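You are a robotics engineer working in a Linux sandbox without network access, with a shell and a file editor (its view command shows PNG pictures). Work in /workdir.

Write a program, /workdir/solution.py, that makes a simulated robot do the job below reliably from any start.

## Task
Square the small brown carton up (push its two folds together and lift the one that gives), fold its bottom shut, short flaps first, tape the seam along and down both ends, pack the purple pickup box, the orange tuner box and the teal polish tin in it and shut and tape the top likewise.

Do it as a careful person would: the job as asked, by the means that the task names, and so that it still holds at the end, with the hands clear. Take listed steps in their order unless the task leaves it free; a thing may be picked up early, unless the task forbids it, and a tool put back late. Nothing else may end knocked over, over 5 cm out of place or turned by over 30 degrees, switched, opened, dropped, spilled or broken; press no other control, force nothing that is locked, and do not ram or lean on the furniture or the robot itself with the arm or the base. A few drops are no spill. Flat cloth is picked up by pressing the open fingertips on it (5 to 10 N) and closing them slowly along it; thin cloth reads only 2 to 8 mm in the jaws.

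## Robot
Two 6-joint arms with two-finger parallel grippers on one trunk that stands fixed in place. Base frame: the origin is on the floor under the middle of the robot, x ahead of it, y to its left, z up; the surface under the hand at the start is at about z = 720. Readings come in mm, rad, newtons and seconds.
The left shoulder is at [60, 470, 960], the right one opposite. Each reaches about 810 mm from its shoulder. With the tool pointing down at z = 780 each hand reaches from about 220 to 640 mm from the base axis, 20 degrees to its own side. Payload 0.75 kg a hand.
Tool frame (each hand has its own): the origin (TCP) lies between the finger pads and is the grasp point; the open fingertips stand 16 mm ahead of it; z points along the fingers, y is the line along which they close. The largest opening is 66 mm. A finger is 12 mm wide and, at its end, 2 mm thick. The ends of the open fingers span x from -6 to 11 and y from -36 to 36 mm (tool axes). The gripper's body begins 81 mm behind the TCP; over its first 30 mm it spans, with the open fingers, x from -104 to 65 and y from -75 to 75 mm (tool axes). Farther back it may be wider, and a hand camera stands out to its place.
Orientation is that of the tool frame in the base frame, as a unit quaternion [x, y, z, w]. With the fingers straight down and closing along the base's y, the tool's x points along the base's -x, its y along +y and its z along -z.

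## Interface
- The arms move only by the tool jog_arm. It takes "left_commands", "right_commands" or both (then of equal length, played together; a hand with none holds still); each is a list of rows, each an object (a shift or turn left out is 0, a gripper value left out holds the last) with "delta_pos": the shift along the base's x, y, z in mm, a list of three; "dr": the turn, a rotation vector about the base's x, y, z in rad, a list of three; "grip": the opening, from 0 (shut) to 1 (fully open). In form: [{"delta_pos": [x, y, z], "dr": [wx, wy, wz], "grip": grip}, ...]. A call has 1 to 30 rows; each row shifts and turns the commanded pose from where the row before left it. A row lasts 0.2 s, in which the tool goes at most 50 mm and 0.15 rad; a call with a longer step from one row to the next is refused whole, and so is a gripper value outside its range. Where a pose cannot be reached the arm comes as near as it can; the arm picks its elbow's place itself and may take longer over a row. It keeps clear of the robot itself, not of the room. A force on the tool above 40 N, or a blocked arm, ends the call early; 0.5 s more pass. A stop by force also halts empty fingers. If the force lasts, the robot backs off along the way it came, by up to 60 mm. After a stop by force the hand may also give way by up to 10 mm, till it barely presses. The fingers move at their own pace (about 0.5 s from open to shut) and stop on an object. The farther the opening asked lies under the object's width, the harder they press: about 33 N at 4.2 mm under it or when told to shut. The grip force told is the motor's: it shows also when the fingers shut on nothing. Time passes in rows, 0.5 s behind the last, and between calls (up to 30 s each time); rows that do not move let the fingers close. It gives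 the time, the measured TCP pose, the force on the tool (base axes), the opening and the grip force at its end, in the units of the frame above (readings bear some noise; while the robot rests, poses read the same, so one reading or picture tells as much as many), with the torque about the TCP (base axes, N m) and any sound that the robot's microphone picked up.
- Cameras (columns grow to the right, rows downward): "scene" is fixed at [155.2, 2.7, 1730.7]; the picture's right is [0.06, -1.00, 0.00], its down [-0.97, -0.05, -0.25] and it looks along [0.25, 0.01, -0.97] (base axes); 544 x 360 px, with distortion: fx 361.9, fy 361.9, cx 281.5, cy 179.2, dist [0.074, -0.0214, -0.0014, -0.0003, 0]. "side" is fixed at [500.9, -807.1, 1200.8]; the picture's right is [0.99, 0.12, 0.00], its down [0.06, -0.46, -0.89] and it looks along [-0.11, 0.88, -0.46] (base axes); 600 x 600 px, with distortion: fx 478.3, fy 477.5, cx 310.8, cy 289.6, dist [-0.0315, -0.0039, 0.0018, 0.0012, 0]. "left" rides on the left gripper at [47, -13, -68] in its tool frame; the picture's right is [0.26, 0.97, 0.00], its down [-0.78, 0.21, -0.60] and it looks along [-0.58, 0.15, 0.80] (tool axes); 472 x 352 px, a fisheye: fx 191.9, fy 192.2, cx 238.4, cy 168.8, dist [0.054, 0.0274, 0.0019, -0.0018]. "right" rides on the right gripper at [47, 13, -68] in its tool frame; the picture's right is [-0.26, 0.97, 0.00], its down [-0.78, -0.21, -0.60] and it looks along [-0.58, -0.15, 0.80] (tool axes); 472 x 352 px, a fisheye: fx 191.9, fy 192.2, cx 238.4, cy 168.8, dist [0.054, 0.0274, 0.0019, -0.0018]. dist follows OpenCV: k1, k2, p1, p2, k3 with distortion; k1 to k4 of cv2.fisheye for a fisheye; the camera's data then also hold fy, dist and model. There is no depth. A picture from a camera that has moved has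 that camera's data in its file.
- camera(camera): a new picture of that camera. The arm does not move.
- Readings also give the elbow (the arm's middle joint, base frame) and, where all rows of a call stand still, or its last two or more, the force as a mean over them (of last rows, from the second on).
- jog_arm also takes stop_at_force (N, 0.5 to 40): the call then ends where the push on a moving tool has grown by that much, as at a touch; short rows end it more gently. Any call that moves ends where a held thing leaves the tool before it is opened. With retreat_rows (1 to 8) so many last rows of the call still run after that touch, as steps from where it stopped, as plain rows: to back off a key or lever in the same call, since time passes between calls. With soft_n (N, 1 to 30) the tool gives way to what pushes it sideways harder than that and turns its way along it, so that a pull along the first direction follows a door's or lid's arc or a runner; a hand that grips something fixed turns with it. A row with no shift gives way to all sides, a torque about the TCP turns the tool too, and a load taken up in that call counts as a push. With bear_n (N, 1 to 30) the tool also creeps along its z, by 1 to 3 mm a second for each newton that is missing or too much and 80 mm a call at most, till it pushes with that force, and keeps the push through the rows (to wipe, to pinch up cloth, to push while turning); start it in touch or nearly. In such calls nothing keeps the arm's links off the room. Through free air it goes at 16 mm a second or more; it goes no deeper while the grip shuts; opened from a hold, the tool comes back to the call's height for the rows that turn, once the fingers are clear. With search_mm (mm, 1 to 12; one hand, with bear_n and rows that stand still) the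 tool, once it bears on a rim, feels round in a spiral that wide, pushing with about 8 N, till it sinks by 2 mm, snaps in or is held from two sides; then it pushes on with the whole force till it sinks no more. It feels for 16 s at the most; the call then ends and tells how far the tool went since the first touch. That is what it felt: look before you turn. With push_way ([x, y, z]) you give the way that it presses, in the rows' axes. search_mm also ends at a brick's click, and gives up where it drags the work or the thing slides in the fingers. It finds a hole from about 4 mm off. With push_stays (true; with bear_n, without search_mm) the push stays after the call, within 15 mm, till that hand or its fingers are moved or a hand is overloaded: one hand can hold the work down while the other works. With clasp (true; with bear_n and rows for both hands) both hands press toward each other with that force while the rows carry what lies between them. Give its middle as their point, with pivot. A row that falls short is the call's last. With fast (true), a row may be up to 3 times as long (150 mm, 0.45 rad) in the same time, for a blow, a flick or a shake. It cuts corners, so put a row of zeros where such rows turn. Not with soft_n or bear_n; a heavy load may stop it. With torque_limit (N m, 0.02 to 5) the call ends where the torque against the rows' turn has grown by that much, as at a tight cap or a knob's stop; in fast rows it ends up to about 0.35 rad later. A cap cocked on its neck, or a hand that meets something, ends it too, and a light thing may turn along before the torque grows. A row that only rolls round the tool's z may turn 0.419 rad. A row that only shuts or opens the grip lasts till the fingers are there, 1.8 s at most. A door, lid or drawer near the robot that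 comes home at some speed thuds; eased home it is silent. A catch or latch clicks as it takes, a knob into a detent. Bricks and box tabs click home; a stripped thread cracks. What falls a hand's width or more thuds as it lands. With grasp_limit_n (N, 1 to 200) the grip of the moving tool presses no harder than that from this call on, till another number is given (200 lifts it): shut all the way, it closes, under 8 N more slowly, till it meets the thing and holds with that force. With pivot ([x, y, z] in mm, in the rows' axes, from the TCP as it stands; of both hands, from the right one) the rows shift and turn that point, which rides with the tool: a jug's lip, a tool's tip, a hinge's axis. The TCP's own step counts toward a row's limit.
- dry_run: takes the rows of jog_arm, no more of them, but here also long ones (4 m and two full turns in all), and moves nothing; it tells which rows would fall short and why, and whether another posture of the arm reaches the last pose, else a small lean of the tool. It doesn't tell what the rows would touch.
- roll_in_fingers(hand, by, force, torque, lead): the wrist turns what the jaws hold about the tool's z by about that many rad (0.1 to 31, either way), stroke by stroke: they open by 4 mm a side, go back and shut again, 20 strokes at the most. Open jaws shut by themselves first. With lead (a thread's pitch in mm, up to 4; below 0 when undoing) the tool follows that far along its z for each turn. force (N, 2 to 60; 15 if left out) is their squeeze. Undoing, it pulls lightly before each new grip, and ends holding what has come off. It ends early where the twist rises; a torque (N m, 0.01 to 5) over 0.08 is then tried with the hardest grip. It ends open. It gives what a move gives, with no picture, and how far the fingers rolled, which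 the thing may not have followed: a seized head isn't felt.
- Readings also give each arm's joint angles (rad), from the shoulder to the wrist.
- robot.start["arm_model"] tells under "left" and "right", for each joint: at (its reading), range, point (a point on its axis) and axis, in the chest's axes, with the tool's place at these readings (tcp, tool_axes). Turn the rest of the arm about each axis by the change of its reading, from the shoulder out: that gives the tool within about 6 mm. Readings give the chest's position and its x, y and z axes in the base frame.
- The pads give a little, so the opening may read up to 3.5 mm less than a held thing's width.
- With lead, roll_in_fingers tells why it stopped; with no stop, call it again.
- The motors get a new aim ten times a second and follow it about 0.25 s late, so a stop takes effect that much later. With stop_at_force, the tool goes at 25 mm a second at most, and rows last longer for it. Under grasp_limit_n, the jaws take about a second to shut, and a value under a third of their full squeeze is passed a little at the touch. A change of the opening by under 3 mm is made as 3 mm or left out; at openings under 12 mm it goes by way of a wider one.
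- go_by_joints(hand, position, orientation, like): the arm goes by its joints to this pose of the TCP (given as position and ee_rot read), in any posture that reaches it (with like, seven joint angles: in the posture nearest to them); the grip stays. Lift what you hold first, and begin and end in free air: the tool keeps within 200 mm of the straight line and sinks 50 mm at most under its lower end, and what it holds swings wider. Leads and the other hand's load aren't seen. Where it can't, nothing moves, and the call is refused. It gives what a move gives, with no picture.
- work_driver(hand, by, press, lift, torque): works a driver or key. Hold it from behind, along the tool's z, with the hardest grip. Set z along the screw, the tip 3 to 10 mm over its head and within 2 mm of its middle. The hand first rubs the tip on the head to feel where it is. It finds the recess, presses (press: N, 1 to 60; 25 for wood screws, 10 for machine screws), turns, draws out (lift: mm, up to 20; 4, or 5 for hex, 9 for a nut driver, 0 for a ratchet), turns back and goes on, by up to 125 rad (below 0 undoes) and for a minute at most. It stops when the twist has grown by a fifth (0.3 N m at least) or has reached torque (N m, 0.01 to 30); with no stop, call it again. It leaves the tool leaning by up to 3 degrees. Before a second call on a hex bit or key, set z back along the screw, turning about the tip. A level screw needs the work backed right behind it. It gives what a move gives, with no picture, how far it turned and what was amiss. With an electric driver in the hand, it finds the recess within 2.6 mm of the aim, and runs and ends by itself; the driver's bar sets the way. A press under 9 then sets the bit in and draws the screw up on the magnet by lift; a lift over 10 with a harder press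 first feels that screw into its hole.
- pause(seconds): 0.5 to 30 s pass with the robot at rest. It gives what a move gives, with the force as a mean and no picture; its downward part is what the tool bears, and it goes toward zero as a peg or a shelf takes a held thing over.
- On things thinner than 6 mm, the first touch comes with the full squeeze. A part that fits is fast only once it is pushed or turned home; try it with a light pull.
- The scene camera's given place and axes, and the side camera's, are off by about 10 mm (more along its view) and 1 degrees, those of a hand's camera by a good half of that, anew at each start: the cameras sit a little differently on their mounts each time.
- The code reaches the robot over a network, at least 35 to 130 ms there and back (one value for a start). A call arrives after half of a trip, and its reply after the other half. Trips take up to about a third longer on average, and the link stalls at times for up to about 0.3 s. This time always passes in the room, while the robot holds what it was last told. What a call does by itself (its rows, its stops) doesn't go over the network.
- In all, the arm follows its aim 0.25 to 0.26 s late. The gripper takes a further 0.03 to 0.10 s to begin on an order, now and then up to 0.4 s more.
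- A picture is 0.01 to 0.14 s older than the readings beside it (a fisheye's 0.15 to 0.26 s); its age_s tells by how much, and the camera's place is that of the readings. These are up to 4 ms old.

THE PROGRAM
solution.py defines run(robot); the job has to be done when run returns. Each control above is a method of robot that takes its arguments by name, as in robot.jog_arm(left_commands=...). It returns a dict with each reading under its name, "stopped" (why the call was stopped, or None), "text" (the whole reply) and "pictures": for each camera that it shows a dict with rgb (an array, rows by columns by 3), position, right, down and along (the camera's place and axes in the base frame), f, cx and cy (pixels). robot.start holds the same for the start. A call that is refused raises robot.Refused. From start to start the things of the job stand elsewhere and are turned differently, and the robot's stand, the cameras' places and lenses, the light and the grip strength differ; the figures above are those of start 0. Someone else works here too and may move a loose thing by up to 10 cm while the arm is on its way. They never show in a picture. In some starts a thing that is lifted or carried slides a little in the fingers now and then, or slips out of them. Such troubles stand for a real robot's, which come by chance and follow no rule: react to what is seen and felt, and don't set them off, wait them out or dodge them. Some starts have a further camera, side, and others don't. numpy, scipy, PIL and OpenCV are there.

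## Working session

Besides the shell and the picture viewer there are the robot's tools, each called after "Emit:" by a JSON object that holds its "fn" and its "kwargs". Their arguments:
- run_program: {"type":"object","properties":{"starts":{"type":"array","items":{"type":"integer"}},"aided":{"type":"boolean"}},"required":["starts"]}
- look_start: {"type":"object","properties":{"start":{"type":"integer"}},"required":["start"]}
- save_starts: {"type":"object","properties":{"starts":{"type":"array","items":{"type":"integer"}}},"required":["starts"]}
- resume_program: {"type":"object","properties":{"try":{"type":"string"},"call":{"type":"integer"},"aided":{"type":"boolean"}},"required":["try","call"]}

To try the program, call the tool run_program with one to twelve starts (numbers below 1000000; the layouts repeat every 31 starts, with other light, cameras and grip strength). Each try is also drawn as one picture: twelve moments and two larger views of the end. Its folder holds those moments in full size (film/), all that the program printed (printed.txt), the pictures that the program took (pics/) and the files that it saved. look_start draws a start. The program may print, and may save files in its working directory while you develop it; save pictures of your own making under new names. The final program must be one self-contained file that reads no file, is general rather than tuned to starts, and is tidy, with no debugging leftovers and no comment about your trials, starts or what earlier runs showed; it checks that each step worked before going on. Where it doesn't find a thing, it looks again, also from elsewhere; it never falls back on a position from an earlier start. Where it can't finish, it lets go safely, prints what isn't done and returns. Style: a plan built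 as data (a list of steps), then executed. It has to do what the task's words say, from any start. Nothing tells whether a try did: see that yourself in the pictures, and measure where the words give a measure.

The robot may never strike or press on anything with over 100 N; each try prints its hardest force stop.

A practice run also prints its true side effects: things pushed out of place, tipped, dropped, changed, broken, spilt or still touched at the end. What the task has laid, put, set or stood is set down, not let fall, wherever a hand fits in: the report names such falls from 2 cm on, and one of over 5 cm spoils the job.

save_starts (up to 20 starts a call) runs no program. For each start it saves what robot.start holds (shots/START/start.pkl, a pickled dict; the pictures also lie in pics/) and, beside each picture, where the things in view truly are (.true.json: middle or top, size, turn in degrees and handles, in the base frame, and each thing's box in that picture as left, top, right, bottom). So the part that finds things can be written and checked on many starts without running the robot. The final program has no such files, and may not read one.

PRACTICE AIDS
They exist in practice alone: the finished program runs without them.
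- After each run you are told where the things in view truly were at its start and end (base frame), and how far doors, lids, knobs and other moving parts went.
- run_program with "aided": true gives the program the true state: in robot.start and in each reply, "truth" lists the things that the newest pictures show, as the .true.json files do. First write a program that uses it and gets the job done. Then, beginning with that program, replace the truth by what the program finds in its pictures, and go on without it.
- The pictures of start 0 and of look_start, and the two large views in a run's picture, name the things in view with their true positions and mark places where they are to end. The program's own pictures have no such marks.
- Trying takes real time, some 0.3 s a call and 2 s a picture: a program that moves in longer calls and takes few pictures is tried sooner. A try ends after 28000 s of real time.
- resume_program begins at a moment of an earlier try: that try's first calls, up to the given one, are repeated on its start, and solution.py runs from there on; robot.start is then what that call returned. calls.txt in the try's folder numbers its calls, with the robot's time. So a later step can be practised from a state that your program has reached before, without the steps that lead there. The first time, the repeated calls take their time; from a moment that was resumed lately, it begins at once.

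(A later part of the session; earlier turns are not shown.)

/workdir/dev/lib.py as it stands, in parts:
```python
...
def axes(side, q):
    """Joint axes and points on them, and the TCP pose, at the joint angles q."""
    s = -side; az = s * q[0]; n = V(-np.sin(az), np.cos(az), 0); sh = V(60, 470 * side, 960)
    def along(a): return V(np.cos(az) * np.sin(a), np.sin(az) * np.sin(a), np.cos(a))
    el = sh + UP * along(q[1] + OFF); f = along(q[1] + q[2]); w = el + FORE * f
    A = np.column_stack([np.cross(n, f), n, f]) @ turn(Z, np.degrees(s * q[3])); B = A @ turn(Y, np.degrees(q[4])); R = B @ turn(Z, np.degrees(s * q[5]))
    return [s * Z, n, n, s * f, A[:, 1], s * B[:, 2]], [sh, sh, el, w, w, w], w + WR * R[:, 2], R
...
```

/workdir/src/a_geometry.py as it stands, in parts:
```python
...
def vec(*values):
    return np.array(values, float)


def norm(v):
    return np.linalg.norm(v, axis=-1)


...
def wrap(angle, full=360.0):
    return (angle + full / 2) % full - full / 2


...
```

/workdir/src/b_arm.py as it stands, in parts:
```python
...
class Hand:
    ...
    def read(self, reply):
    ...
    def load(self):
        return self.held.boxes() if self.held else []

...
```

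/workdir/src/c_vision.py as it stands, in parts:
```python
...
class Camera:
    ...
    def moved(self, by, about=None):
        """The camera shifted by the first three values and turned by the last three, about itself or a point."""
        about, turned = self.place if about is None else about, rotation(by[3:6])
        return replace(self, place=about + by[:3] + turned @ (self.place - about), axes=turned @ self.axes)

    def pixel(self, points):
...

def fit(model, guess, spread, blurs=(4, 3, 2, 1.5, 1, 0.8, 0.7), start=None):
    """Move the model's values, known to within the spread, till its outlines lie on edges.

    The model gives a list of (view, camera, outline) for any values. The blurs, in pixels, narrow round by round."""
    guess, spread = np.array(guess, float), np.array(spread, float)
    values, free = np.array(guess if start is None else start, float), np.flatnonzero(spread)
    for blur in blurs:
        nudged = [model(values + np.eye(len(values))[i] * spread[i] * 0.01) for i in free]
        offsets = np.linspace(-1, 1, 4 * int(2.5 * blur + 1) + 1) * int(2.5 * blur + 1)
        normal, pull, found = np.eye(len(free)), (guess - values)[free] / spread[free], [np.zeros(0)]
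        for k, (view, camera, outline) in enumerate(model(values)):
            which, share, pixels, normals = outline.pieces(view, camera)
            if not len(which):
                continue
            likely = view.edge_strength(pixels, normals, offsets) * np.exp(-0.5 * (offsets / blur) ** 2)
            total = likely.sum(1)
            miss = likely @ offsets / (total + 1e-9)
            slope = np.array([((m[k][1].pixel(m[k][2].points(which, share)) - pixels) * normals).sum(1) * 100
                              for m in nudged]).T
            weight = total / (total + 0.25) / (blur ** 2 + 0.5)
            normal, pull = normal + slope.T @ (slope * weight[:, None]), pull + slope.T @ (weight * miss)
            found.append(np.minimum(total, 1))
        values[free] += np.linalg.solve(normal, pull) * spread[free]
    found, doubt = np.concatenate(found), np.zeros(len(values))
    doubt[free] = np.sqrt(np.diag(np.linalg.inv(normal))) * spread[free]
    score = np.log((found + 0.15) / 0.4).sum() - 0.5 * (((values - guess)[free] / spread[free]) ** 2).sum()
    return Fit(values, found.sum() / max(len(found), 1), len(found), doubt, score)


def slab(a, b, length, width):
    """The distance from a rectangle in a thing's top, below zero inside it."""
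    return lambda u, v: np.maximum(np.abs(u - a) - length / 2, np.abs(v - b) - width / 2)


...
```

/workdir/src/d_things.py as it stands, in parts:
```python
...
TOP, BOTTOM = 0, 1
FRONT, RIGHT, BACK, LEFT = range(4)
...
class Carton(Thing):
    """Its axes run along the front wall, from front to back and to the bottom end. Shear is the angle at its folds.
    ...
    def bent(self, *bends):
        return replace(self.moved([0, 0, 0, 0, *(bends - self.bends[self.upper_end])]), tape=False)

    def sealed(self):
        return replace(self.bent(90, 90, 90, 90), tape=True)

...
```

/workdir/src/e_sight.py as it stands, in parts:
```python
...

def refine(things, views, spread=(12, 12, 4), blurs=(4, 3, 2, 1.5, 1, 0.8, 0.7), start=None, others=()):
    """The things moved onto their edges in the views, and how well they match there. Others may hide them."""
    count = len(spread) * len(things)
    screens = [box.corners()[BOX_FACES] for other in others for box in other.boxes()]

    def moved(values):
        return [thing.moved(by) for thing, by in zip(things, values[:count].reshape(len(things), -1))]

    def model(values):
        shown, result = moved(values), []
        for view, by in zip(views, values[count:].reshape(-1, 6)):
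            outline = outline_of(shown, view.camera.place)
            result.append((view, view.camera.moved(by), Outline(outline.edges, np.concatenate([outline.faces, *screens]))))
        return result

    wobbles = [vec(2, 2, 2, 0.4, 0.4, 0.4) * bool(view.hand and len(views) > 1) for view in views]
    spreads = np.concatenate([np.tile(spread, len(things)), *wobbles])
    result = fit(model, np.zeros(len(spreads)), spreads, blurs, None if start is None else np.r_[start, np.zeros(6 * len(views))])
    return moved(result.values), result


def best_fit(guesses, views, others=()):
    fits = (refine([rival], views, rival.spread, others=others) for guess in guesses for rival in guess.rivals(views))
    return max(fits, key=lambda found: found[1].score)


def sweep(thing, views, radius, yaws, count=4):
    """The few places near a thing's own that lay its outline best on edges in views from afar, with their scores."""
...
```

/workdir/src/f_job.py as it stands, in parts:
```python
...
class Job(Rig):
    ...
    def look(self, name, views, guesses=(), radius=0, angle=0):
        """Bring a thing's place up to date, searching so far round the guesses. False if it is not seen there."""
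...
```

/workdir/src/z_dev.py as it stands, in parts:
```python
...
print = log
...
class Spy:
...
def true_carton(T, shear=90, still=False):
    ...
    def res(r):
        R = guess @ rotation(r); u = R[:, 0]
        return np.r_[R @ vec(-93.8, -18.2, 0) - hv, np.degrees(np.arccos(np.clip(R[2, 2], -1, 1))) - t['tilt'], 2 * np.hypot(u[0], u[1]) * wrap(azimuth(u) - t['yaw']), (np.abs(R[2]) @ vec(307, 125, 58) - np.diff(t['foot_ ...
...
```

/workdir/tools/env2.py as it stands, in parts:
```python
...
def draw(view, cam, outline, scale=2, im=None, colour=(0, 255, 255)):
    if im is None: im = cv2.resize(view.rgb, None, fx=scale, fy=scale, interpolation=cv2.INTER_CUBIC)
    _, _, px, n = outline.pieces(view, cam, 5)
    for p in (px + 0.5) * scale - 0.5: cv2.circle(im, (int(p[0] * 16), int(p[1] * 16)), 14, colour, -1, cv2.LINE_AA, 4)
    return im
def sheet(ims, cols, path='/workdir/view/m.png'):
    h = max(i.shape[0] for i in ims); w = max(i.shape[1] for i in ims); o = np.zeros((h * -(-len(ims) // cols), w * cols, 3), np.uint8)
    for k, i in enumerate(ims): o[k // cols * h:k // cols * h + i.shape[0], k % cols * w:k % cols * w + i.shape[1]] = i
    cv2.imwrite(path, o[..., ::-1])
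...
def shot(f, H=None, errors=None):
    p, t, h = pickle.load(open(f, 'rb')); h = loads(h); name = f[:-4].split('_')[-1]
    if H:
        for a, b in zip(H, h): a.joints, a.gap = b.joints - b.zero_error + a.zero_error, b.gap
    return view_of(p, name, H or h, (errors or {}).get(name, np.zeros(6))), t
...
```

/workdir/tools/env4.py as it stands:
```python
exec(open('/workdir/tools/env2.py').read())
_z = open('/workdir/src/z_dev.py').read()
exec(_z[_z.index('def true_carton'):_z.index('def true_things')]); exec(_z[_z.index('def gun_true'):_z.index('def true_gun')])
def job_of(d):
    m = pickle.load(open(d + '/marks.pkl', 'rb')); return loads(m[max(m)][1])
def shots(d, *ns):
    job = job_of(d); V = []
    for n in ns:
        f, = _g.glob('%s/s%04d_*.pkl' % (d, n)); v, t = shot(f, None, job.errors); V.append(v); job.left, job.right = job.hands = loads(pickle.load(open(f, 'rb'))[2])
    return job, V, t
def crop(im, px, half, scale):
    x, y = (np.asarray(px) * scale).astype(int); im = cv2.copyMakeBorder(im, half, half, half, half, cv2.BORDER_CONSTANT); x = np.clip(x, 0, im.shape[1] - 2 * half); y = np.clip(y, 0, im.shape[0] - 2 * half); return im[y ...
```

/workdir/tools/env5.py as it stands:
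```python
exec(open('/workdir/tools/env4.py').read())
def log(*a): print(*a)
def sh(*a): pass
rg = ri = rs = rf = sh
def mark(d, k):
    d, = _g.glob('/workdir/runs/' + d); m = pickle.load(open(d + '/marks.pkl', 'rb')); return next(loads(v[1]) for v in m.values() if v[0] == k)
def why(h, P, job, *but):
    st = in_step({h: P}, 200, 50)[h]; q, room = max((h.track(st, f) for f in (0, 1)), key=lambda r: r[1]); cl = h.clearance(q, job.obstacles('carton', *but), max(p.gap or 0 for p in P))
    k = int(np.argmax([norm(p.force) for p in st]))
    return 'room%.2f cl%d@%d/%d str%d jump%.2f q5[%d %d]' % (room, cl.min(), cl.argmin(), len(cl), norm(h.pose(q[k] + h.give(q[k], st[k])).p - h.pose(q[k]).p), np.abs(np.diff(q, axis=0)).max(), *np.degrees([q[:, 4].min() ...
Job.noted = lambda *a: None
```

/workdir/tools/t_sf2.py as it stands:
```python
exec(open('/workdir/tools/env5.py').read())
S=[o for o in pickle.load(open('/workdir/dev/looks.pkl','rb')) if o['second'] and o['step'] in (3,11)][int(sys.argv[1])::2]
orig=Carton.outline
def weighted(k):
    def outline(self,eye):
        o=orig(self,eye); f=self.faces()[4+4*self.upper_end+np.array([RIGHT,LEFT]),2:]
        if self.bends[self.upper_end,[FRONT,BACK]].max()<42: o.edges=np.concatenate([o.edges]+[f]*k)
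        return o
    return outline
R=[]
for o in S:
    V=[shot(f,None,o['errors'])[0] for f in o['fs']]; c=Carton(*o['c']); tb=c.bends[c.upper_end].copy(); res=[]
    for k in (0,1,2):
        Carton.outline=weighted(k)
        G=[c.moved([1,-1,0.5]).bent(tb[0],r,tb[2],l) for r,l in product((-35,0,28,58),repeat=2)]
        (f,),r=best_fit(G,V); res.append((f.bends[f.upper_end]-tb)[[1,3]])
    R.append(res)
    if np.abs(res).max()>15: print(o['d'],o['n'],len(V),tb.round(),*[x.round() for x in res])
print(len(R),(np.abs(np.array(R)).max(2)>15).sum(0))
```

```bash
cd /workdir; sed -i 's/\[int(sys.argv\[1\])::2\]/[int(sys.argv[1])::2]/; s/^R=\[\]/R=[]; t0=time.time()/; s/    R.append(res)/    R.append(res); sys.stdout.flush()/' tools/t_sf2.py; export OMP_NUM_THREADS=1 OPENBLAS_NUM_THREADS=1; (nohup python3 -u tools/t_sf2.py 0 > /tmp/a0 2>&1 &) ; (nohup python3 -u tools/t_sf2.py 1 > /tmp/a1 2>&1 &); sleep 240; cat /tmp/a0 /tmp/a1; top -bn1 | head -12
```

```text
084_start69 177 2 [-1. 25.  0. 25.] [-19. -64.] [  7. -65.] [  7. -67.]
084_start71 172 2 [-1. 25.  0. 26.] [0. 1.] [38.  1.] [1. 1.]
084_start71 196 2 [-1. 66.  0. 67.] [-2. -7.] [ -6. -61.] [ -6. -61.]
084_start74 172 2 [-0. 25.  0. 25.] [  1. -27.] [  1. -28.] [1. 2.]
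084_start75 172 2 [-1. 25.  0. 25.] [ -3. -24.] [0. 2.] [1. 1.]
084_start69 175 2 [-1. 25.  0. 25.] [  6. -64.] [  6. -65.] [  7. -66.]
084_start69 199 2 [-1. 62.  0. 69.] [   1. -109.] [ -38. -110.] [ 3. -2.]
084_start74 174 2 [-0. 25.  0. 25.] [  1. -60.] [1. 1.] [1. 1.]
084_start75 174 2 [-1. 25.  0. 25.] [ -3. -24.] [0. 2.] [0. 1.]
090_start103 417 2 [-1. 66.  0. 68.] [1. 0.] [  1. -71.] [  1. -71.]
090_start105 229 2 [-1. 25.  0. 25.] [  2. -29.] [2. 0.] [  4. -31.]
090_start105 252 2 [-1. 63.  0. 68.] [  2. -71.] [3. 2.] [3. 5.]
top - 12:27:13 up 10:42,  0 users,  load average: 2.06, 1.75, 1.48
Tasks: 80 total, 3 running, 77 sleep, 0 d-sleep, 0 stopped, 0 zombie
%Cpu(s): 97.6 us,  2.4 sy,  0.0 ni,  0.0 id,  0.0 wa,  0.0 hi,  0.0 si,  0.0 st 
MiB Mem :   3984.7 total,   2975.3 free,    612.7 used,    692.6 buff/cache     
MiB Swap:      0.0 total,      0.0 free,      0.0 used.   3372.1 avail Mem 

  PID USER      PR  NI    VIRT    RES    SHR S  %CPU  %MEM     TIME+ COMMAND
13301 agent     20   0  449356 144644  46412 R  99.1   3.5   3:56.64 python3.13
13303 agent     20   0  449360 144400  46160 R  99.1   3.5   3:57.47 python3.13
    1 root      10 -10   67296  14716  10076 S   0.0   0.4   5:33.84 process_a+
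    2 root      20   0       0      0      0 S   0.0   0.0   0:00.01 kthreadd
    3 root      20   0       0      0      0 S   0.0   0.0   0:00.00 pool_work+
```

```bash
cd /workdir; cat > tools/t_sf3.py <<'E'
exec(open('/workdir/tools/env5.py').read())
S={(o['d'],o['n']):o for o in pickle.load(open('/workdir/dev/looks.pkl','rb'))}
ims=[]
for key,wrong in ((('084_start69',199),-35),(('090_start105',252),0),(('084_start69',175),-35)):
    o=S[key]; V=[shot(f,None,o['errors'])[0] for f in o['fs']]; c=Carton(*o['c']); tb=c.bends[c.upper_end].copy()
    for b in (tb[3],wrong):
        (f,),r=best_fit([c.bent(*tb[:3],b)],V); print(key,f.bends[f.upper_end].round(),(f.middle-c.middle).round(1),'%.1f'%r.score,r.count,[(v.name,round(refine([f],[v],(0.01,0.01,0.01),(0.7,))[1].score,1)) for v in V])
        for v in V:
            s=4 if v.name=='scene' else 2; im=draw(v,v.camera,f.outline(v.camera.place),s); im=(im*(0.6+0.4*cv2.resize(v.usable,None,fx=s,fy=s))[...,None]).astype(np.uint8)
            ims.append(crop(im,v.camera.pixel(f.middle+Z*30),230,s))
sheet(ims,4)
E
python3 tools/t_sf3.py
```

```text
('084_start69', 199) [-2. 64.  1. 63.] [ 1.1 -4.1  0. ] 45.0 264 [('scene', np.float64(4.9)), ('side', np.float64(41.2))]
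('084_start69', 199) [ -1.  63.  -0. -41.] [ 0.4 -7.4  0. ] 66.5 270 [('scene', np.float64(0.6)), ('side', np.float64(78.5))]
('090_start105', 252) [ 0. 66. -0. 71.] [ 0.7 -3.9  0. ] 89.1 252 [('scene', np.float64(37.5)), ('side', np.float64(51.6))]
('090_start105', 252) [ 1. 66. -0. -3.] [ 0.7 -4.7  0. ] 86.1 250 [('scene', np.float64(28.2)), ('side', np.float64(61.0))]
('084_start69', 175) [-2. 29.  3. 25.] [ 2. -1.  0.] 68.0 280 [('scene', np.float64(42.7)), ('side', np.float64(26.5))]
('084_start69', 175) [ -1.  31.   2. -39.] [ 1.2 -5.3  0. ] 73.0 278 [('scene', np.float64(18.0)), ('side', np.float64(63.6))]
```

View /workdir/view/m.png

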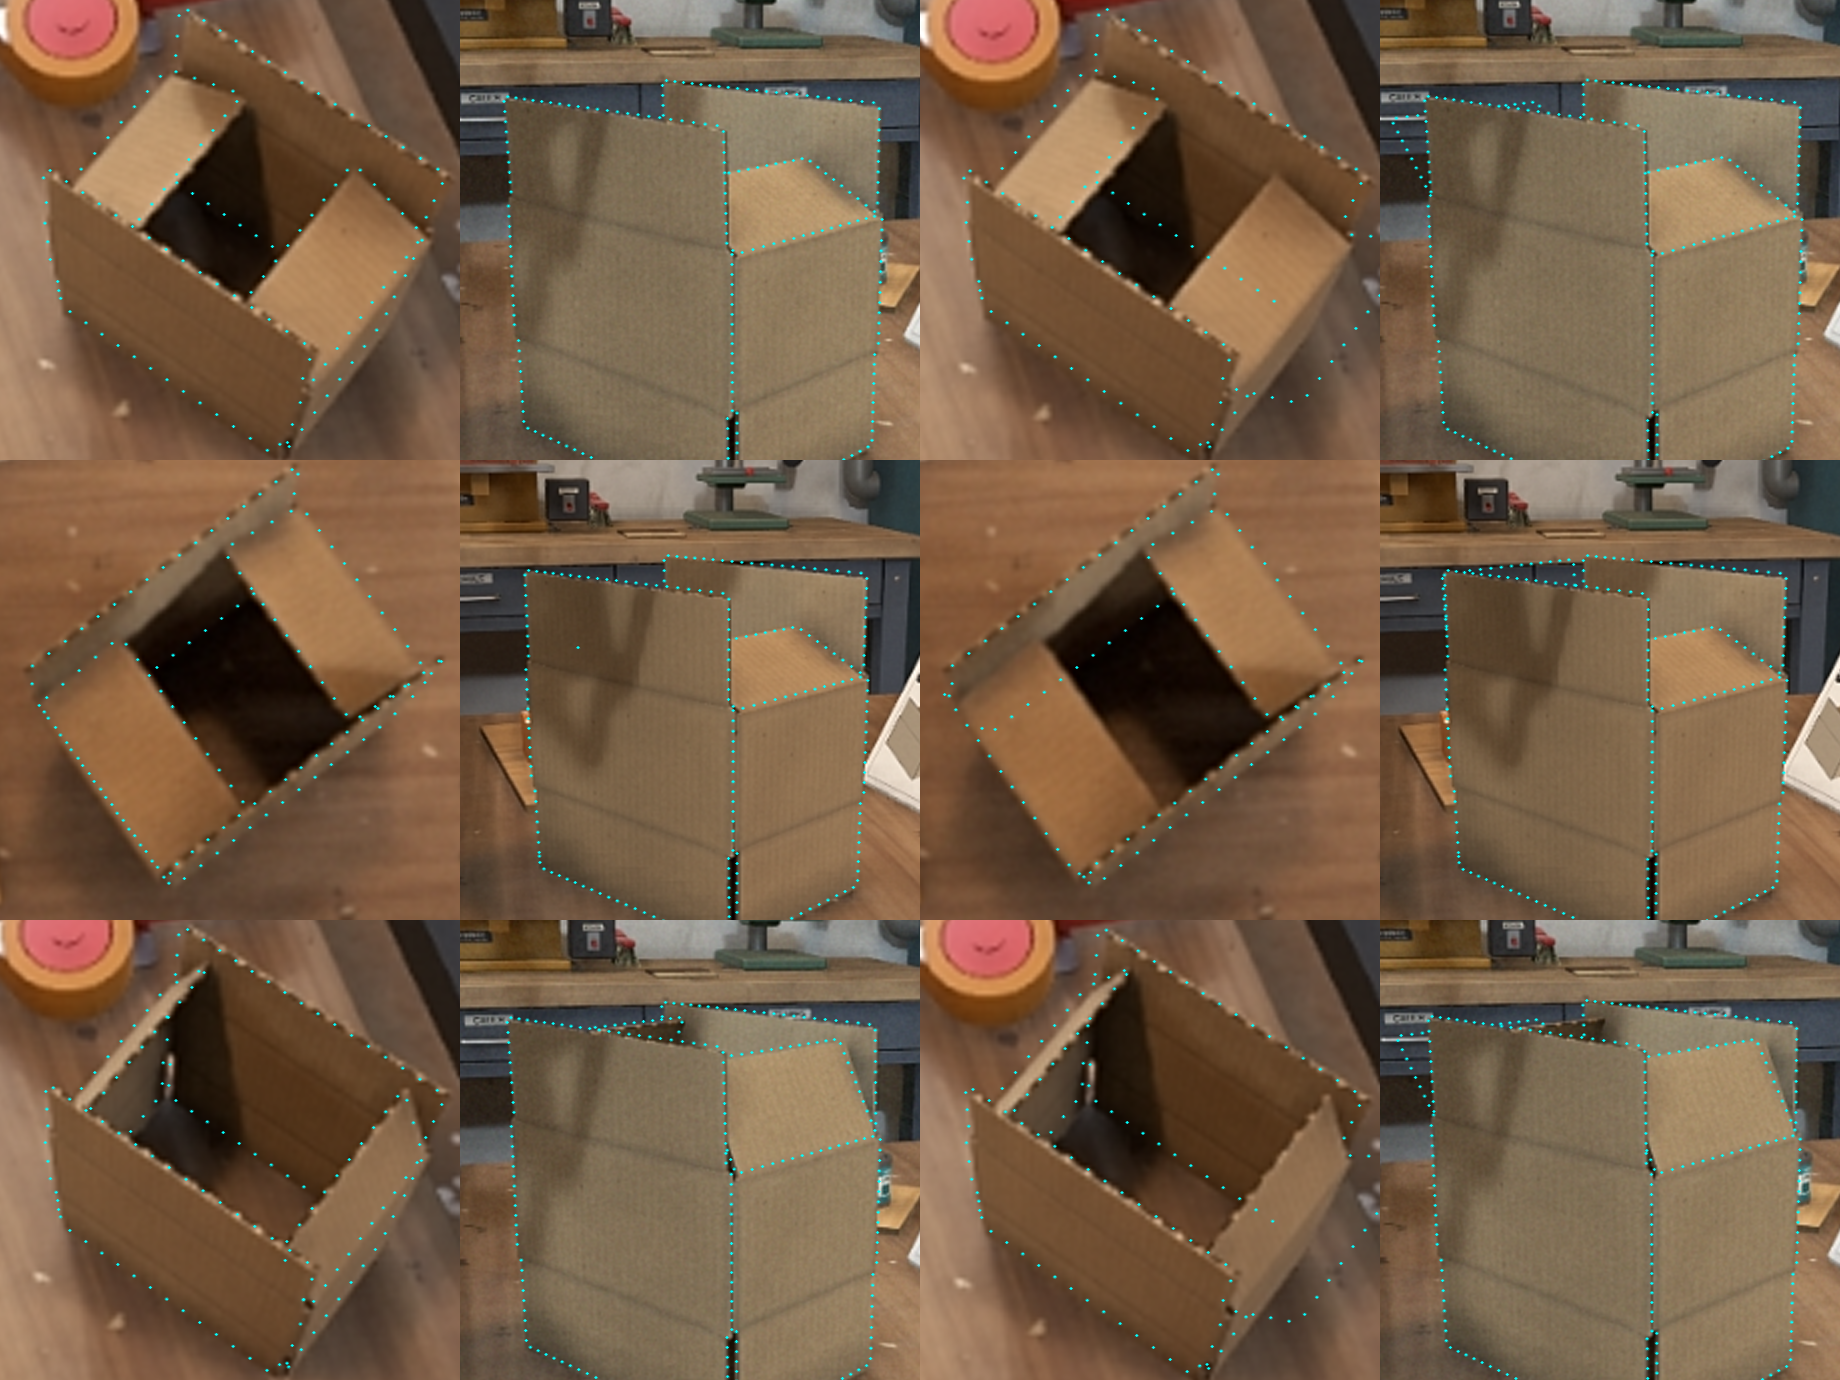

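```bash
cd /workdir; cat /tmp/a0 /tmp/a1 | grep -v "^084\|^090"; pkill -f t_sf2; grep -E "^(175|177|197|199) " runs/084_start69/log.txt | cut -c1-150; grep -n "calibrate(\|\.errors" src/*.py | cut -c1-150; sed -i "s/for f in o\['fs'\]\]/for f in o['fs'][:1]]/" tools/t_sf2.py;  export OMP_NUM_THREADS=1 OPENBLAS_NUM_THREADS=1; (timeout 560 python3 -u tools/t_sf2.py 0 > /tmp/a0 2>&1 & timeout 560 python3 -u tools/t_sf2.py 1 > /tmp/a1 2>&1; wait); cat /tmp/a0 /tmp/a1
```

```text
092_start100 237 2 [-1. 25.  0. 25.] [-1.  1.] [35.  0.] [36.  0.]
092_start100 878 2 [ 0. 61. -1. 68.] [-0. -9.] [  0. -66.] [  1. -66.]
092_start100 259 2 [-1. 63.  0. 68.] [  1. -66.] [ 6. -2.] [ 8. -3.]
092_start105 196 2 [-1. 25.  0. 26.] [  2. -30.] [  3. -31.] [  4. -31.]
092_start105 220 2 [-1. 63.  0. 65.] [  2. -69.] [3. 2.] [  3. -68.]
175  look carton m0.51 n274 err [2 1 0] th0 [-2 2 1 26] C[388 -129 842] d-56 th90 B[-1 25 0 0]
177  look carton m0.50 n274 err [2 -4 0] th1 [-1 5 2 -40] C[388 -129 842] d-56 th90 B[-1 25 0 0]
197  look carton m0.51 n260 err [1 -3 0] th1 [-1 1 1 61] C[391 -132 841] d-55 th88 B[-1 62 0 0]
199  look carton m0.51 n260 err [1 -3 0] th1 [-1 1 1 62] C[391 -132 841] d-55 th88 B[-1 62 0 0]
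199 == 4 fold the long bottom flaps t382
src/e_sight.py:257:def calibrate(things, views, hands, loose=(30, 30, 3)):
src/f_job.py:66:        self.errors = {name: np.zeros(6) for name in ('scene', 'side') if name in robot.start['pictures']}
src/f_job.py:85:        return [view_of(self.call('camera', camera=name)['pictures'][name], name, self.hands, self.errors.get(name))
src/f_job.py:86:                for name in [*(self.errors if fixed is None else fixed), *(hand.name for hand in hands)]]
src/f_job.py:209:    fitted, offs = calibrate([job.things[name] for name in marks], views, job.hands)
src/f_job.py:212:    job.errors = {view.name: offs[view] for view in fixed if view in offs}
084_start67 242 1 [-0. 23.  0. 25.] [ -4. -24.] [ -4. -24.] [ -4. -24.]
084_start67 266 1 [-0. 63.  0. 68.] [  1. -71.] [  1. -71.] [  2. -71.]
084_start70 174 1 [-1. 25.  0. 26.] [29.  2.] [-1.  2.] [-1.  2.]
084_start70 692 1 [ 1. -0. -1. -1.] [32.  2.] [-0.  2.] [-0.  2.]
084_start75 172 1 [-1. 25.  0. 25.] [33.  3.] [-2.  5.] [-2.  5.]
084_start75 714 1 [ 0.  0. -1. -2.] [36.  3.] [-1.  3.] [-1.  3.]
084_start76 242 1 [-1. 62.  0. 67.] [2. 4.] [  1. -77.] [  1. -77.]
084_start76 701 1 [ 1.  0. -0. -2.] [-1.  2.] [  3. -26.] [-1.  2.]
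090_start67 317 1 [-1. 23.  0. 25.] [ -4. -24.] [-3.  7.] [-3.  7.]
090_start99 245 1 [ 0. 65. -0. 68.] [ -0. -39.] [ -1. -77.] [ -1. -77.]
092_start100 850 1 [ 0.  0. -1. -1.] [1. 0.] [26. 55.] [ 2. 10.]
092_start105 918 1 [ 0. 58. -1. 60.] [2. 2.] [2. 2.] [  3. -62.]
092_start112 218 1 [-1. 66.  0. 67.] [1. 6.] [   1. -106.] [2. 6.]
092_start112 697 1 [ 1.  0. -0. -2.] [ -3. -23.] [ -3. -23.] [-3.  4.]
092_start114 213 1 [-1. 63.  0. 67.] [1. 3.] [1. 6.] [ -1. -77.]
092_start117 663 1 [-0.  0. -2. -1.] [64. -0.] [-1.  8.] [-1.  8.]
092_start120 172 1 [-1. 25.  0. 25.] [-17.   6.] [-2.  4.] [-17.   6.]
092_start67 214 1 [-1. 24.  1. 25.] [ -4. -24.] [ -4. -25.] [ -4. -25.]
093_start110 317 1 [-2. 65. -6. 70.] [ 0. -1.] [ -1. -39.] [ -0. -39.]
093_start111 176 1 [-1. 25.  0. 25.] [34.  2.] [34.  2.] [34.  2.]
093_start111 655 1 [ 1. -0. -1. -1.] [30. -4.] [-2.  0.] [-2.  0.]
093_start116 220 1 [-1. 26.  0. 26.] [ -4. -28.] [ -4. -28.] [-2.  4.]
093_start116 689 1 [-0. -0. -2. -2.] [ 2. 24.] [ 2. 23.] [ 2. 23.]
093_start118 194 1 [-1. 24.  0. 24.] [35.  2.] [-0.  3.] [-0.  3.]
093_start93 171 1 [-1. 25.  0. 25.] [ -3. -28.] [ -3. -28.] [-1.  4.]
093_start93 195 1 [-1. 61.  0. 68.] [  1. -74.] [  1. -74.] [  1. -74.]
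093_start94 676 1 [ 0.  0. -1. -0.] [-1. 54.] [-1.  3.] [-1.  3.]
113 [20 15 12]
084_start67 244 1 [-0. 23.  0. 25.] [ -4. -24.] [ -4. -24.] [-3.  7.]
084_start70 176 1 [-1. 25.  0. 26.] [29.  1.] [29.  1.] [29.  1.]
084_start70 716 1 [ 1. 62. -1. 62.] [  3. -68.] [  3. -68.] [  3. -68.]
084_start75 174 1 [-1. 25.  0. 25.] [33.  3.] [-2.  4.] [-2.  4.]
084_start77 193 1 [-1. 25.  0. 26.] [  0. -33.] [-1.  3.] [-1.  3.]
090_start67 319 1 [-1. 23.  0. 25.] [ -4. -24.] [ -4. -24.] [ -4. -24.]
090_start73 311 1 [-1. 65.  0. 68.] [0. 1.] [ -1. -75.] [ -1. -75.]
092_start100 852 1 [ 0.  0. -1. -1.] [1. 1.] [-0. 67.] [ 2. 10.]
092_start105 895 1 [ 0.  0. -1.  0.] [-2. 56.] [-2.  5.] [-2.  5.]
092_start120 174 1 [-1. 25.  0. 25.] [-16. -30.] [-1.  4.] [-1.  4.]
092_start67 212 1 [-1. 24.  1. 25.] [ -4. -24.] [ -4. -25.] [-3.  7.]
092_start67 236 1 [-1. 75.  1. 69.] [3. 5.] [  1. -71.] [  1. -71.]
092_start73 194 1 [-1. 66.  0. 67.] [ -2. -75.] [ -2. -75.] [ -1. -75.]
093_start110 278 1 [-1. 64.  0. 65.] [ -0. -36.] [ -0. -33.] [ -0. -31.]
093_start111 174 1 [-1. 25.  0. 25.] [32.  2.] [32.  2.] [-23.   3.]
093_start111 657 1 [ 1. -0. -1. -1.] [30. -4.] [30. -4.] [-2.  0.]
093_start116 219 1 [-1. 26.  0. 26.] [ -4. -28.] [ -4. -28.] [-2.  4.]
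093_start116 690 1 [-0. -0. -2. -2.] [ 2. 23.] [ 2. 23.] [ 2. 23.]
093_start93 173 1 [-1. 25.  0. 25.] [ -3. -28.] [-1.  4.] [ -3. -28.]
113 [16 14 10]
```

```bash
cd /workdir; cat > tools/t_set2.py <<'E'
exec(open('/workdir/tools/env5.py').read())
import re
out=[]
for d in sorted(_g.glob('/workdir/runs/09[023]_*')+_g.glob('/workdir/runs/08[34]_*')):
    try: job=job_of(d)
    except Exception as e: continue
    if not hasattr(job,'shift0'): continue
    step=0; k=len(job.errors); last=''
    for l in open(d+'/log.txt'):
        m=re.match(r'(\d+) == (\d+) ',l)
        if m: step=int(m[2])
        m=re.match(r'(\d+)\s+look carton m([\d.]+) n(\d+)',l); was=last; last=l
        if not m or 'stances' not in was: continue
        n=int(m[1]); fs=[_g.glob('%s/s%04d_*.pkl'%(d,j)) for j in range(n-k-1,n+1)]
        if not all(fs): continue
        p,t,hs=pickle.load(open(fs[-1][0],'rb'))
        c=true_carton(t,still=True); c.middle=c.middle+job.shift0
        if c.bends[c.upper_end,[0,2]].max()>10: continue
        out.append(dict(d=d[14:],n=n,step=step,fs=[f[0] for f in fs],c=(c.middle,c.axes,c.shear,c.bends),errors=job.errors))
pickle.dump(out,open('/workdir/dev/looks2.pkl','wb')); print(len(out))
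E
python3 tools/t_set2.py
cat > tools/t_sf4.py <<'E'
exec(open('/workdir/tools/env5.py').read())
src=open('/workdir/src/c_vision.py').read(); src=src[src.index('def fit('):src.index('def slab')]
src=src.replace("            found.append(np.minimum(total, 1))","""            found.append(np.minimum(total, 1))
            if blur == blurs[-1]:
                apart = pixels[:, None] - pixels
                across, along = (apart * normals).sum(2), (apart * normals[:, ::-1] * (1, -1)).sum(2)
                twins = (np.abs(across) < DD) * np.clip(1 - np.abs(along) / 7, 0, 1) * (np.abs(normals @ normals.T) > 0.95) * (which[:, None] != which)
                shares.append(1 / (1 + twins.sum(1)))""").replace("    for blur in blurs:\n","    for blur in blurs:\n        shares = [np.zeros(0)]\n").replace("score = np.log((found + 0.15) / 0.4).sum()","score = np.log((found + 0.15) / 0.4) @ np.concatenate(shares)")
exec(src)
mode=sys.argv[2]
if mode=='fixed': S=[o for o in pickle.load(open('/workdir/dev/looks.pkl','rb')) if o['second'] and o['step'] in (3,11)]
else: S=pickle.load(open('/workdir/dev/looks2.pkl','rb'))
R=[]
for o in S[int(sys.argv[1])::2]:
    V=[shot(f,None,o['errors'])[0] for f in o['fs']]; V=[v for v in V if v.name!='side']; c=Carton(*o['c']); tb=c.bends[c.upper_end].copy(); res=[]
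    for DD in (0,2.5):
        f=c.moved([1,-1,0.5]); mg=[]
        for wall in (RIGHT,LEFT):
            G=[f.bent(*np.where(np.arange(4)==wall,b,f.bends[f.upper_end])) for b in (-35,0,28,62)]
            F=[refine([g],V,g.spread) for g in G]; good=[abs(x[0][0].bends[c.upper_end,wall]-tb[wall])<15 for x in F]
            mg.append(max([x[1].score for x,k in zip(F,good) if k],default=-99)-max([x[1].score for x,k in zip(F,good) if not k],default=-99))
        res.append(mg)
    R.append(res)
    if np.min(res)<0: print(o['d'],o['n'],len(V),tb.round(),*[np.round(x) for x in res])
print(len(R),(np.array(R)<0).sum(0),np.percentile(R,[5,50],axis=0).round().tolist())
E
export OMP_NUM_THREADS=1 OPENBLAS_NUM_THREADS=1; (timeout 560 python3 -u tools/t_sf4.py 0 fixed > /tmp/a0 2>&1 & timeout 560 python3 -u tools/t_sf4.py 1 hands > /tmp/a1 2>&1; wait); cat /tmp/a0; echo; cat /tmp/a1
```

```text
196
084_start67 242 1 [-0. 23.  0. 25.] [-2. -8.] [-2. -6.]
084_start67 266 1 [-0. 63.  0. 68.] [ 8. -3.] [11.  5.]
084_start68 217 1 [-1. 25. -0. 26.] [3. 7.] [-2.  6.]
084_start70 692 1 [ 1. -0. -1. -1.] [-2.  9.] [ 1. 11.]
084_start75 172 1 [-1. 25.  0. 25.] [-2. -1.] [-2. -0.]
084_start75 714 1 [ 0.  0. -1. -2.] [-2. 10.] [ 3. 10.]
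090_start67 317 1 [-1. 23.  0. 25.] [ 1. -4.] [-0. -3.]
090_start77 355 1 [-1. 25. -0. 26.] [13. -1.] [14.  1.]
090_start99 245 1 [ 0. 65. -0. 68.] [ 2. -2.] [ 9. -3.]
092_start100 850 1 [ 0.  0. -1. -1.] [8. 6.] [ 5. -2.]
092_start112 697 1 [ 1.  0. -0. -2.] [ 1. -6.] [-0.  1.]
092_start114 189 1 [-1. 25.  0. 25.] [ 4. 14.] [-1. 14.]
092_start114 213 1 [-1. 63.  0. 67.] [-0.  8.] [8. 8.]
092_start117 663 1 [-0.  0. -2. -1.] [-0.  6.] [5. 7.]
092_start120 172 1 [-1. 25.  0. 25.] [-4. 10.] [-2.  7.]
092_start67 214 1 [-1. 24.  1. 25.] [ 1. -3.] [ 1. -1.]
093_start111 176 1 [-1. 25.  0. 25.] [-1.  4.] [0. 5.]
093_start116 220 1 [-1. 26.  0. 26.] [-5. -9.] [-7. -4.]
093_start116 689 1 [-0. -0. -2. -2.] [  7. -12.] [  8. -11.]
093_start118 194 1 [-1. 24.  0. 24.] [1. 8.] [-1.  6.]
093_start93 171 1 [-1. 25.  0. 25.] [ 8. -6.] [ 6. -3.]
093_start93 195 1 [-1. 61.  0. 68.] [-1. -1.] [4. 3.]
093_start94 192 1 [-1. 65.  0. 66.] [22.  1.] [20. -0.]
113 [[10 12]
 [ 9 10]] [[[-1.0, -4.0], [-1.0, -2.0]], [[8.0, 8.0], [8.0, 8.0]]]

98 [[0 0]
 [0 0]] [[[11.0, 14.0], [13.0, 19.0]], [[37.0, 32.0], [37.0, 32.0]]]
```

```bash
cd /workdir; cat > tools/t_fc.py <<'E'
exec(open('/workdir/tools/env5.py').read())
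S=[o for o in pickle.load(open('/workdir/dev/looks.pkl','rb')) if o['step']>=3 and not o['second']]
rng=np.random.default_rng(int(sys.argv[1])); hard=[o for o in S if o['d']=='093_start116' and o['n']==745]
S=hard*(sys.argv[1]=='0')+[S[i] for i in rng.permutation(len(S))[:70]]
class J(Job):
    def __init__(s): pass
    def resting(s,*but): return []
R=[]
for o in S:
    V=[shot(f,None,o['errors'])[0] for f in o['fs']]; c=Carton(*o['c']); tb=c.bends[c.upper_end].copy(); res=[]
    if c.lying or abs(c.axes[2,2])<0.99: continue
    if c.upper_end==TOP: c.bends[BOTTOM]=90
    g=c.moved([*rng.uniform(-35,35,2),rng.uniform(-18,18)]).bent(*[(0,0,0,0),(0,60,0,60),(52,87,52,87)][rng.integers(3)])
    shapes=[g.bent(a,b,a,b) for a,b in ((0,0),(0,54),(52,87),(90,90))]
    job=J(); job.calibrated=True
    for mode in (0,1):
        job.things={'carton':g}; t0=time.time()
        if mode==0: ok=any(job.look('carton',V,[g,*shapes],r,a) for r,a in ((39,15),(126,36)))
        else:
            shapes=[g.bent(a,b,a,b) for a,b in ((0,0),(0,25),(0,62),(25,86),(52,87))]+[g.sealed()]
            ok=job.look('carton',V,[p for s in shapes for _,p in sweep(s,V,90,np.arange(-30,31,3),2)])
        f=job.carton; res.append((ok,norm((f.middle-c.middle)[:2]),abs(f.yaw-c.yaw),np.abs(f.bends[c.upper_end]-tb)[[0,2]].max(),time.time()-t0))
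    R.append(res)
    if any(not r[0] or r[1]>9 or r[3]>20 for r in res): print(o['d'],o['n'],o['step'],len(V),tb.round(),*[np.round(x) for x in res])
R=np.array(R); print(len(R),(R[:,:,1]>9).sum(0),(R[:,:,3]>20).sum(0),R[:,:,4].mean(0))
E
export OMP_NUM_THREADS=1 OPENBLAS_NUM_THREADS=1; (timeout 570 python3 -u tools/t_fc.py 0 > /tmp/a0 2>&1 & timeout 570 python3 -u tools/t_fc.py 1 > /tmp/a1 2>&1; wait); cat /tmp/a0; echo; cat /tmp/a1
```

```text
093_start116 745 12 1 [24. 88. 22. 88.] [ 1.  1.  2. 22.  1.] [1. 2. 1. 1. 3.]
082_start46 239 4 2 [27. 83. 27. 83.] [ 1.  3.  1. 63.  3.] [1. 2. 0. 2. 7.]
093_start93 228 4 2 [22. 83. 28. 84.] [ 1.  2.  1. 68.  3.] [1. 3. 1. 2. 7.]
092_start114 708 12 2 [26. 83. 24. 84.] [ 1.  2.  1. 66.  3.] [1. 1. 1. 0. 7.]
082_start52 689 12 2 [28. 88. 24. 88.] [ 1.  3.  0. 66.  2.] [1. 2. 1. 1. 6.]

082_start35 244 4 2 [26. 84. 28. 84.] [ 1.  4.  1. 64.  3.] [1. 4. 1. 1. 7.]
084_start76 275 4 2 [25. 83. 27. 84.] [ 1.  4.  0. 26.  3.] [1. 4. 0. 2. 8.]
084_start69 232 4 2 [24. 83. 28. 84.] [ 1.  5.  0. 66.  3.] [1. 7. 0. 1. 8.]
084_start69 379 5 2 [90. 90. 90. 90.] [ 0. 14.  9. 90. 10.] [ 0. 14.  9. 90.  6.]
093_start93 716 12 2 [23. 88. 21. 88.] [ 0. 32.  5. 23.  8.] [1. 4. 1. 3. 5.]
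092_start73 726 12 2 [26. 88. 26. 88.] [ 1.  1.  1. 64.  2.] [1. 1. 0. 0. 4.]
```

```bash
cd /workdir; python3 - <<'E'
import re,glob,numpy as np
for f in sorted(glob.glob('/workdir/runs/09[23]_*/log.txt')+glob.glob('/workdir/runs/08[34]_*/log.txt')):
    M=[];step=0
    for l in open(f):
        m=re.match(r'(\d+) == (\d+) ',l)
        if m: step=int(m[2])
        m=re.match(r'(\d+)\s+look carton m([\d.]+) n(\d+) err \[([^\]]*)\]',l)
        if m:
            e=np.array(m[4].split(),float)
            if np.hypot(*e[:2])<12: M.append((float(m[2]),int(m[1]),step,int(m[3])))
    M.sort(); side=len(glob.glob(f[:-7]+'s0004_side.pkl'))
    if M and M[0][0]<0.47: print(f[14:26],'side' if side else '',np.median([m[0] for m in M]).round(2),M[:4])
E
```

```text
083_start54/ side 0.56 [(0.44, 260, 4, 603), (0.46, 252, 4, 371), (0.46, 316, 5, 387), (0.46, 394, 5, 217)]
083_start55/ side 0.54 [(0.44, 259, 4, 228), (0.47, 322, 5, 357), (0.49, 279, 4, 227), (0.49, 283, 5, 204)]
083_start56/ side 0.6 [(0.33, 392, 5, 239), (0.47, 279, 5, 221), (0.53, 288, 5, 90), (0.55, 414, 5, 118)]
083_start60/ side 0.54 [(0.38, 491, 5, 427), (0.38, 541, 5, 424), (0.39, 440, 5, 420), (0.45, 308, 5, 419)]
083_start61/ side 0.53 [(0.42, 769, 11, 253), (0.42, 780, 12, 468), (0.45, 737, 11, 188), (0.47, 837, 12, 237)]
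083_start62/ side 0.54 [(0.41, 109, 2, 323), (0.45, 215, 4, 288), (0.47, 494, 5, 170), (0.47, 629, 5, 169)]
083_start66/ side 0.58 [(0.44, 865, 13, 371), (0.47, 306, 5, 431), (0.48, 436, 7, 180), (0.49, 316, 5, 200)]
084_start75/ side 0.58 [(0.41, 301, 5, 229), (0.48, 372, 5, 232), (0.49, 386, 7, 234), (0.5, 255, 5, 332)]
084_start76/ side 0.55 [(0.45, 335, 5, 390), (0.45, 849, 13, 156), (0.49, 275, 4, 303), (0.49, 345, 5, 212)]
084_start77/ side 0.56 [(0.46, 122, 1, 261), (0.47, 309, 5, 387), (0.48, 249, 4, 272), (0.48, 256, 4, 524)]
084_start78/ side 0.55 [(0.44, 396, 5, 281), (0.45, 254, 4, 336), (0.46, 920, 13, 335), (0.47, 911, 13, 228)]
092_start100 side 0.6 [(0.37, 115, 2, 357), (0.37, 135, 2, 358), (0.37, 155, 2, 355), (0.43, 108, 1, 299)]
092_start109 side 0.57 [(0.46, 264, 4, 547), (0.5, 257, 4, 268), (0.5, 479, 5, 283), (0.54, 205, 3, 521)]
092_start117 side 0.56 [(0.46, 317, 5, 187), (0.52, 393, 5, 414), (0.52, 731, 12, 466), (0.52, 862, 13, 168)]
092_start120 side 0.56 [(0.41, 241, 4, 545), (0.49, 115, 2, 342), (0.49, 614, 5, 285), (0.49, 625, 5, 211)]
092_start67/ side 0.56 [(0.37, 146, 1, 271), (0.37, 146, 1, 271), (0.43, 1084, 13, 229), (0.46, 1075, 13, 228)]
092_start97/ side 0.6 [(0.44, 843, 13, 161), (0.48, 832, 13, 340), (0.5, 309, 5, 405), (0.52, 255, 4, 527)]
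092_start99/ side 0.57 [(0.45, 1113, 13, 228), (0.5, 1103, 13, 235), (0.51, 418, 7, 192), (0.52, 251, 4, 321)]
093_start115 side 0.58 [(0.44, 298, 5, 186), (0.48, 817, 13, 126), (0.48, 895, 13, 290), (0.49, 234, 4, 550)]
093_start116 side 0.65 [(0.41, 168, 2, 222), (0.43, 269, 4, 126), (0.43, 334, 5, 83), (0.49, 276, 4, 365)]
093_start120 side 0.59 [(0.46, 242, 4, 550), (0.48, 296, 5, 375), (0.51, 115, 2, 339), (0.51, 235, 4, 283)]
093_start93/ side 0.55 [(0.44, 876, 13, 198), (0.46, 716, 12, 237), (0.46, 794, 13, 318), (0.46, 885, 13, 322)]
093_start94/ side 0.55 [(0.46, 883, 13, 183), (0.49, 294, 5, 225), (0.5, 201, 4, 565), (0.5, 801, 12, 253)]
093_start95/ side 0.59 [(0.46, 332, 4, 306), (0.48, 319, 4, 600), (0.5, 336, 5, 131), (0.5, 477, 7, 261)]
```

```bash
cd /workdir; cat > tools/t_wb.py <<'E'
exec(open('/workdir/tools/env5.py').read())
src=open('/workdir/src/e_sight.py').read(); src=src[src.index('def refine('):src.index('def best_fit')]
src=src.replace("vec(2, 2, 2, 0.4, 0.4, 0.4) * bool(view.hand and len(views) > 1)","vec(2, 2, 2, 0.4, 0.4, 0.4) * (len(views) > 1) * WB[view.name]"); exec(src)
S=[o for o in pickle.load(open('/workdir/dev/looks.pkl','rb')) if o['step']>=1 and not o['second'] and len(o['fs'])==2]
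rng=np.random.default_rng(int(sys.argv[1])); R=[]
for o in [S[i] for i in rng.permutation(len(S))[:200]]:
    V=[shot(f,None,o['errors'])[0] for f in o['fs']]; c=Carton(*o['c']); tb=c.bends[c.upper_end].copy(); res=[]
    if not c.lying and c.upper_end==TOP: c.bends[BOTTOM]=90
    if not c.lying and tb.min()>88: c=c.sealed()
    g=c.moved([*rng.uniform(-2,2,2),rng.uniform(-1,1)])
    for WB,vs in (({'scene':0,'side':0},V),({'scene':0,'side':0.5},V),({'scene':0,'side':1},V),({'scene':0.4,'side':1},V),({'scene':0,'side':0},V[:1])):
        (f,),r=refine([g],vs,g.spread); res.append((r.match,norm((f.middle-c.middle)[:2]),abs(wrap(f.yaw-c.yaw)),abs(f.shear-c.shear),np.abs(f.bends[c.upper_end]-tb)[[0,2]].max()))
    R.append(res)
R=np.array(R); np.set_printoptions(precision=2)
print(np.hstack([np.percentile(R[:,:,0],[1,5,50],axis=0).T]+[np.percentile(R[:,:,k],[50,90,98],axis=0).T for k in (1,2,3,4)]))
E
export OMP_NUM_THREADS=1 OPENBLAS_NUM_THREADS=1; (timeout 570 python3 -u tools/t_wb.py 0 > /tmp/a0 2>&1 & timeout 570 python3 -u tools/t_wb.py 1 > /tmp/a1 2>&1; wait); cat /tmp/a0; echo; cat /tmp/a1
```

```text
[[0.16 0.43 0.57 1.94 3.83 5.32 0.45 1.08 1.62 0.7  1.42 2.04 0.88 2.49 3.72]
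 [0.17 0.51 0.61 1.37 2.67 3.46 0.35 1.   1.53 0.58 1.15 1.98 0.69 1.97 2.9 ]
 [0.17 0.53 0.62 1.43 2.64 3.37 0.32 0.99 1.5  0.52 1.09 2.08 0.7  2.03 2.7 ]
 [0.17 0.54 0.62 2.27 4.77 5.94 0.31 0.93 1.49 0.55 1.11 2.01 0.75 2.04 2.61]
 [0.23 0.48 0.65 1.78 3.13 4.04 0.32 0.98 1.68 0.34 1.1  1.96 1.56 3.46 5.04]]

[[0.14 0.39 0.57 2.1  4.03 4.87 0.47 1.21 1.64 0.69 1.48 1.92 0.8  2.57 3.4 ]
 [0.15 0.45 0.61 1.43 3.07 4.72 0.4  1.02 1.82 0.64 1.15 1.76 0.72 1.9  2.64]
 [0.15 0.49 0.62 1.41 3.13 5.06 0.38 1.01 1.95 0.56 1.15 1.78 0.72 1.93 2.7 ]
 [0.16 0.5  0.62 2.36 4.8  6.86 0.39 1.02 1.9  0.6  1.22 1.9  0.7  1.94 2.6 ]
 [0.13 0.49 0.65 1.74 3.4  7.13 0.39 1.03 1.98 0.34 1.13 2.11 1.48 3.91 6.26]]
```

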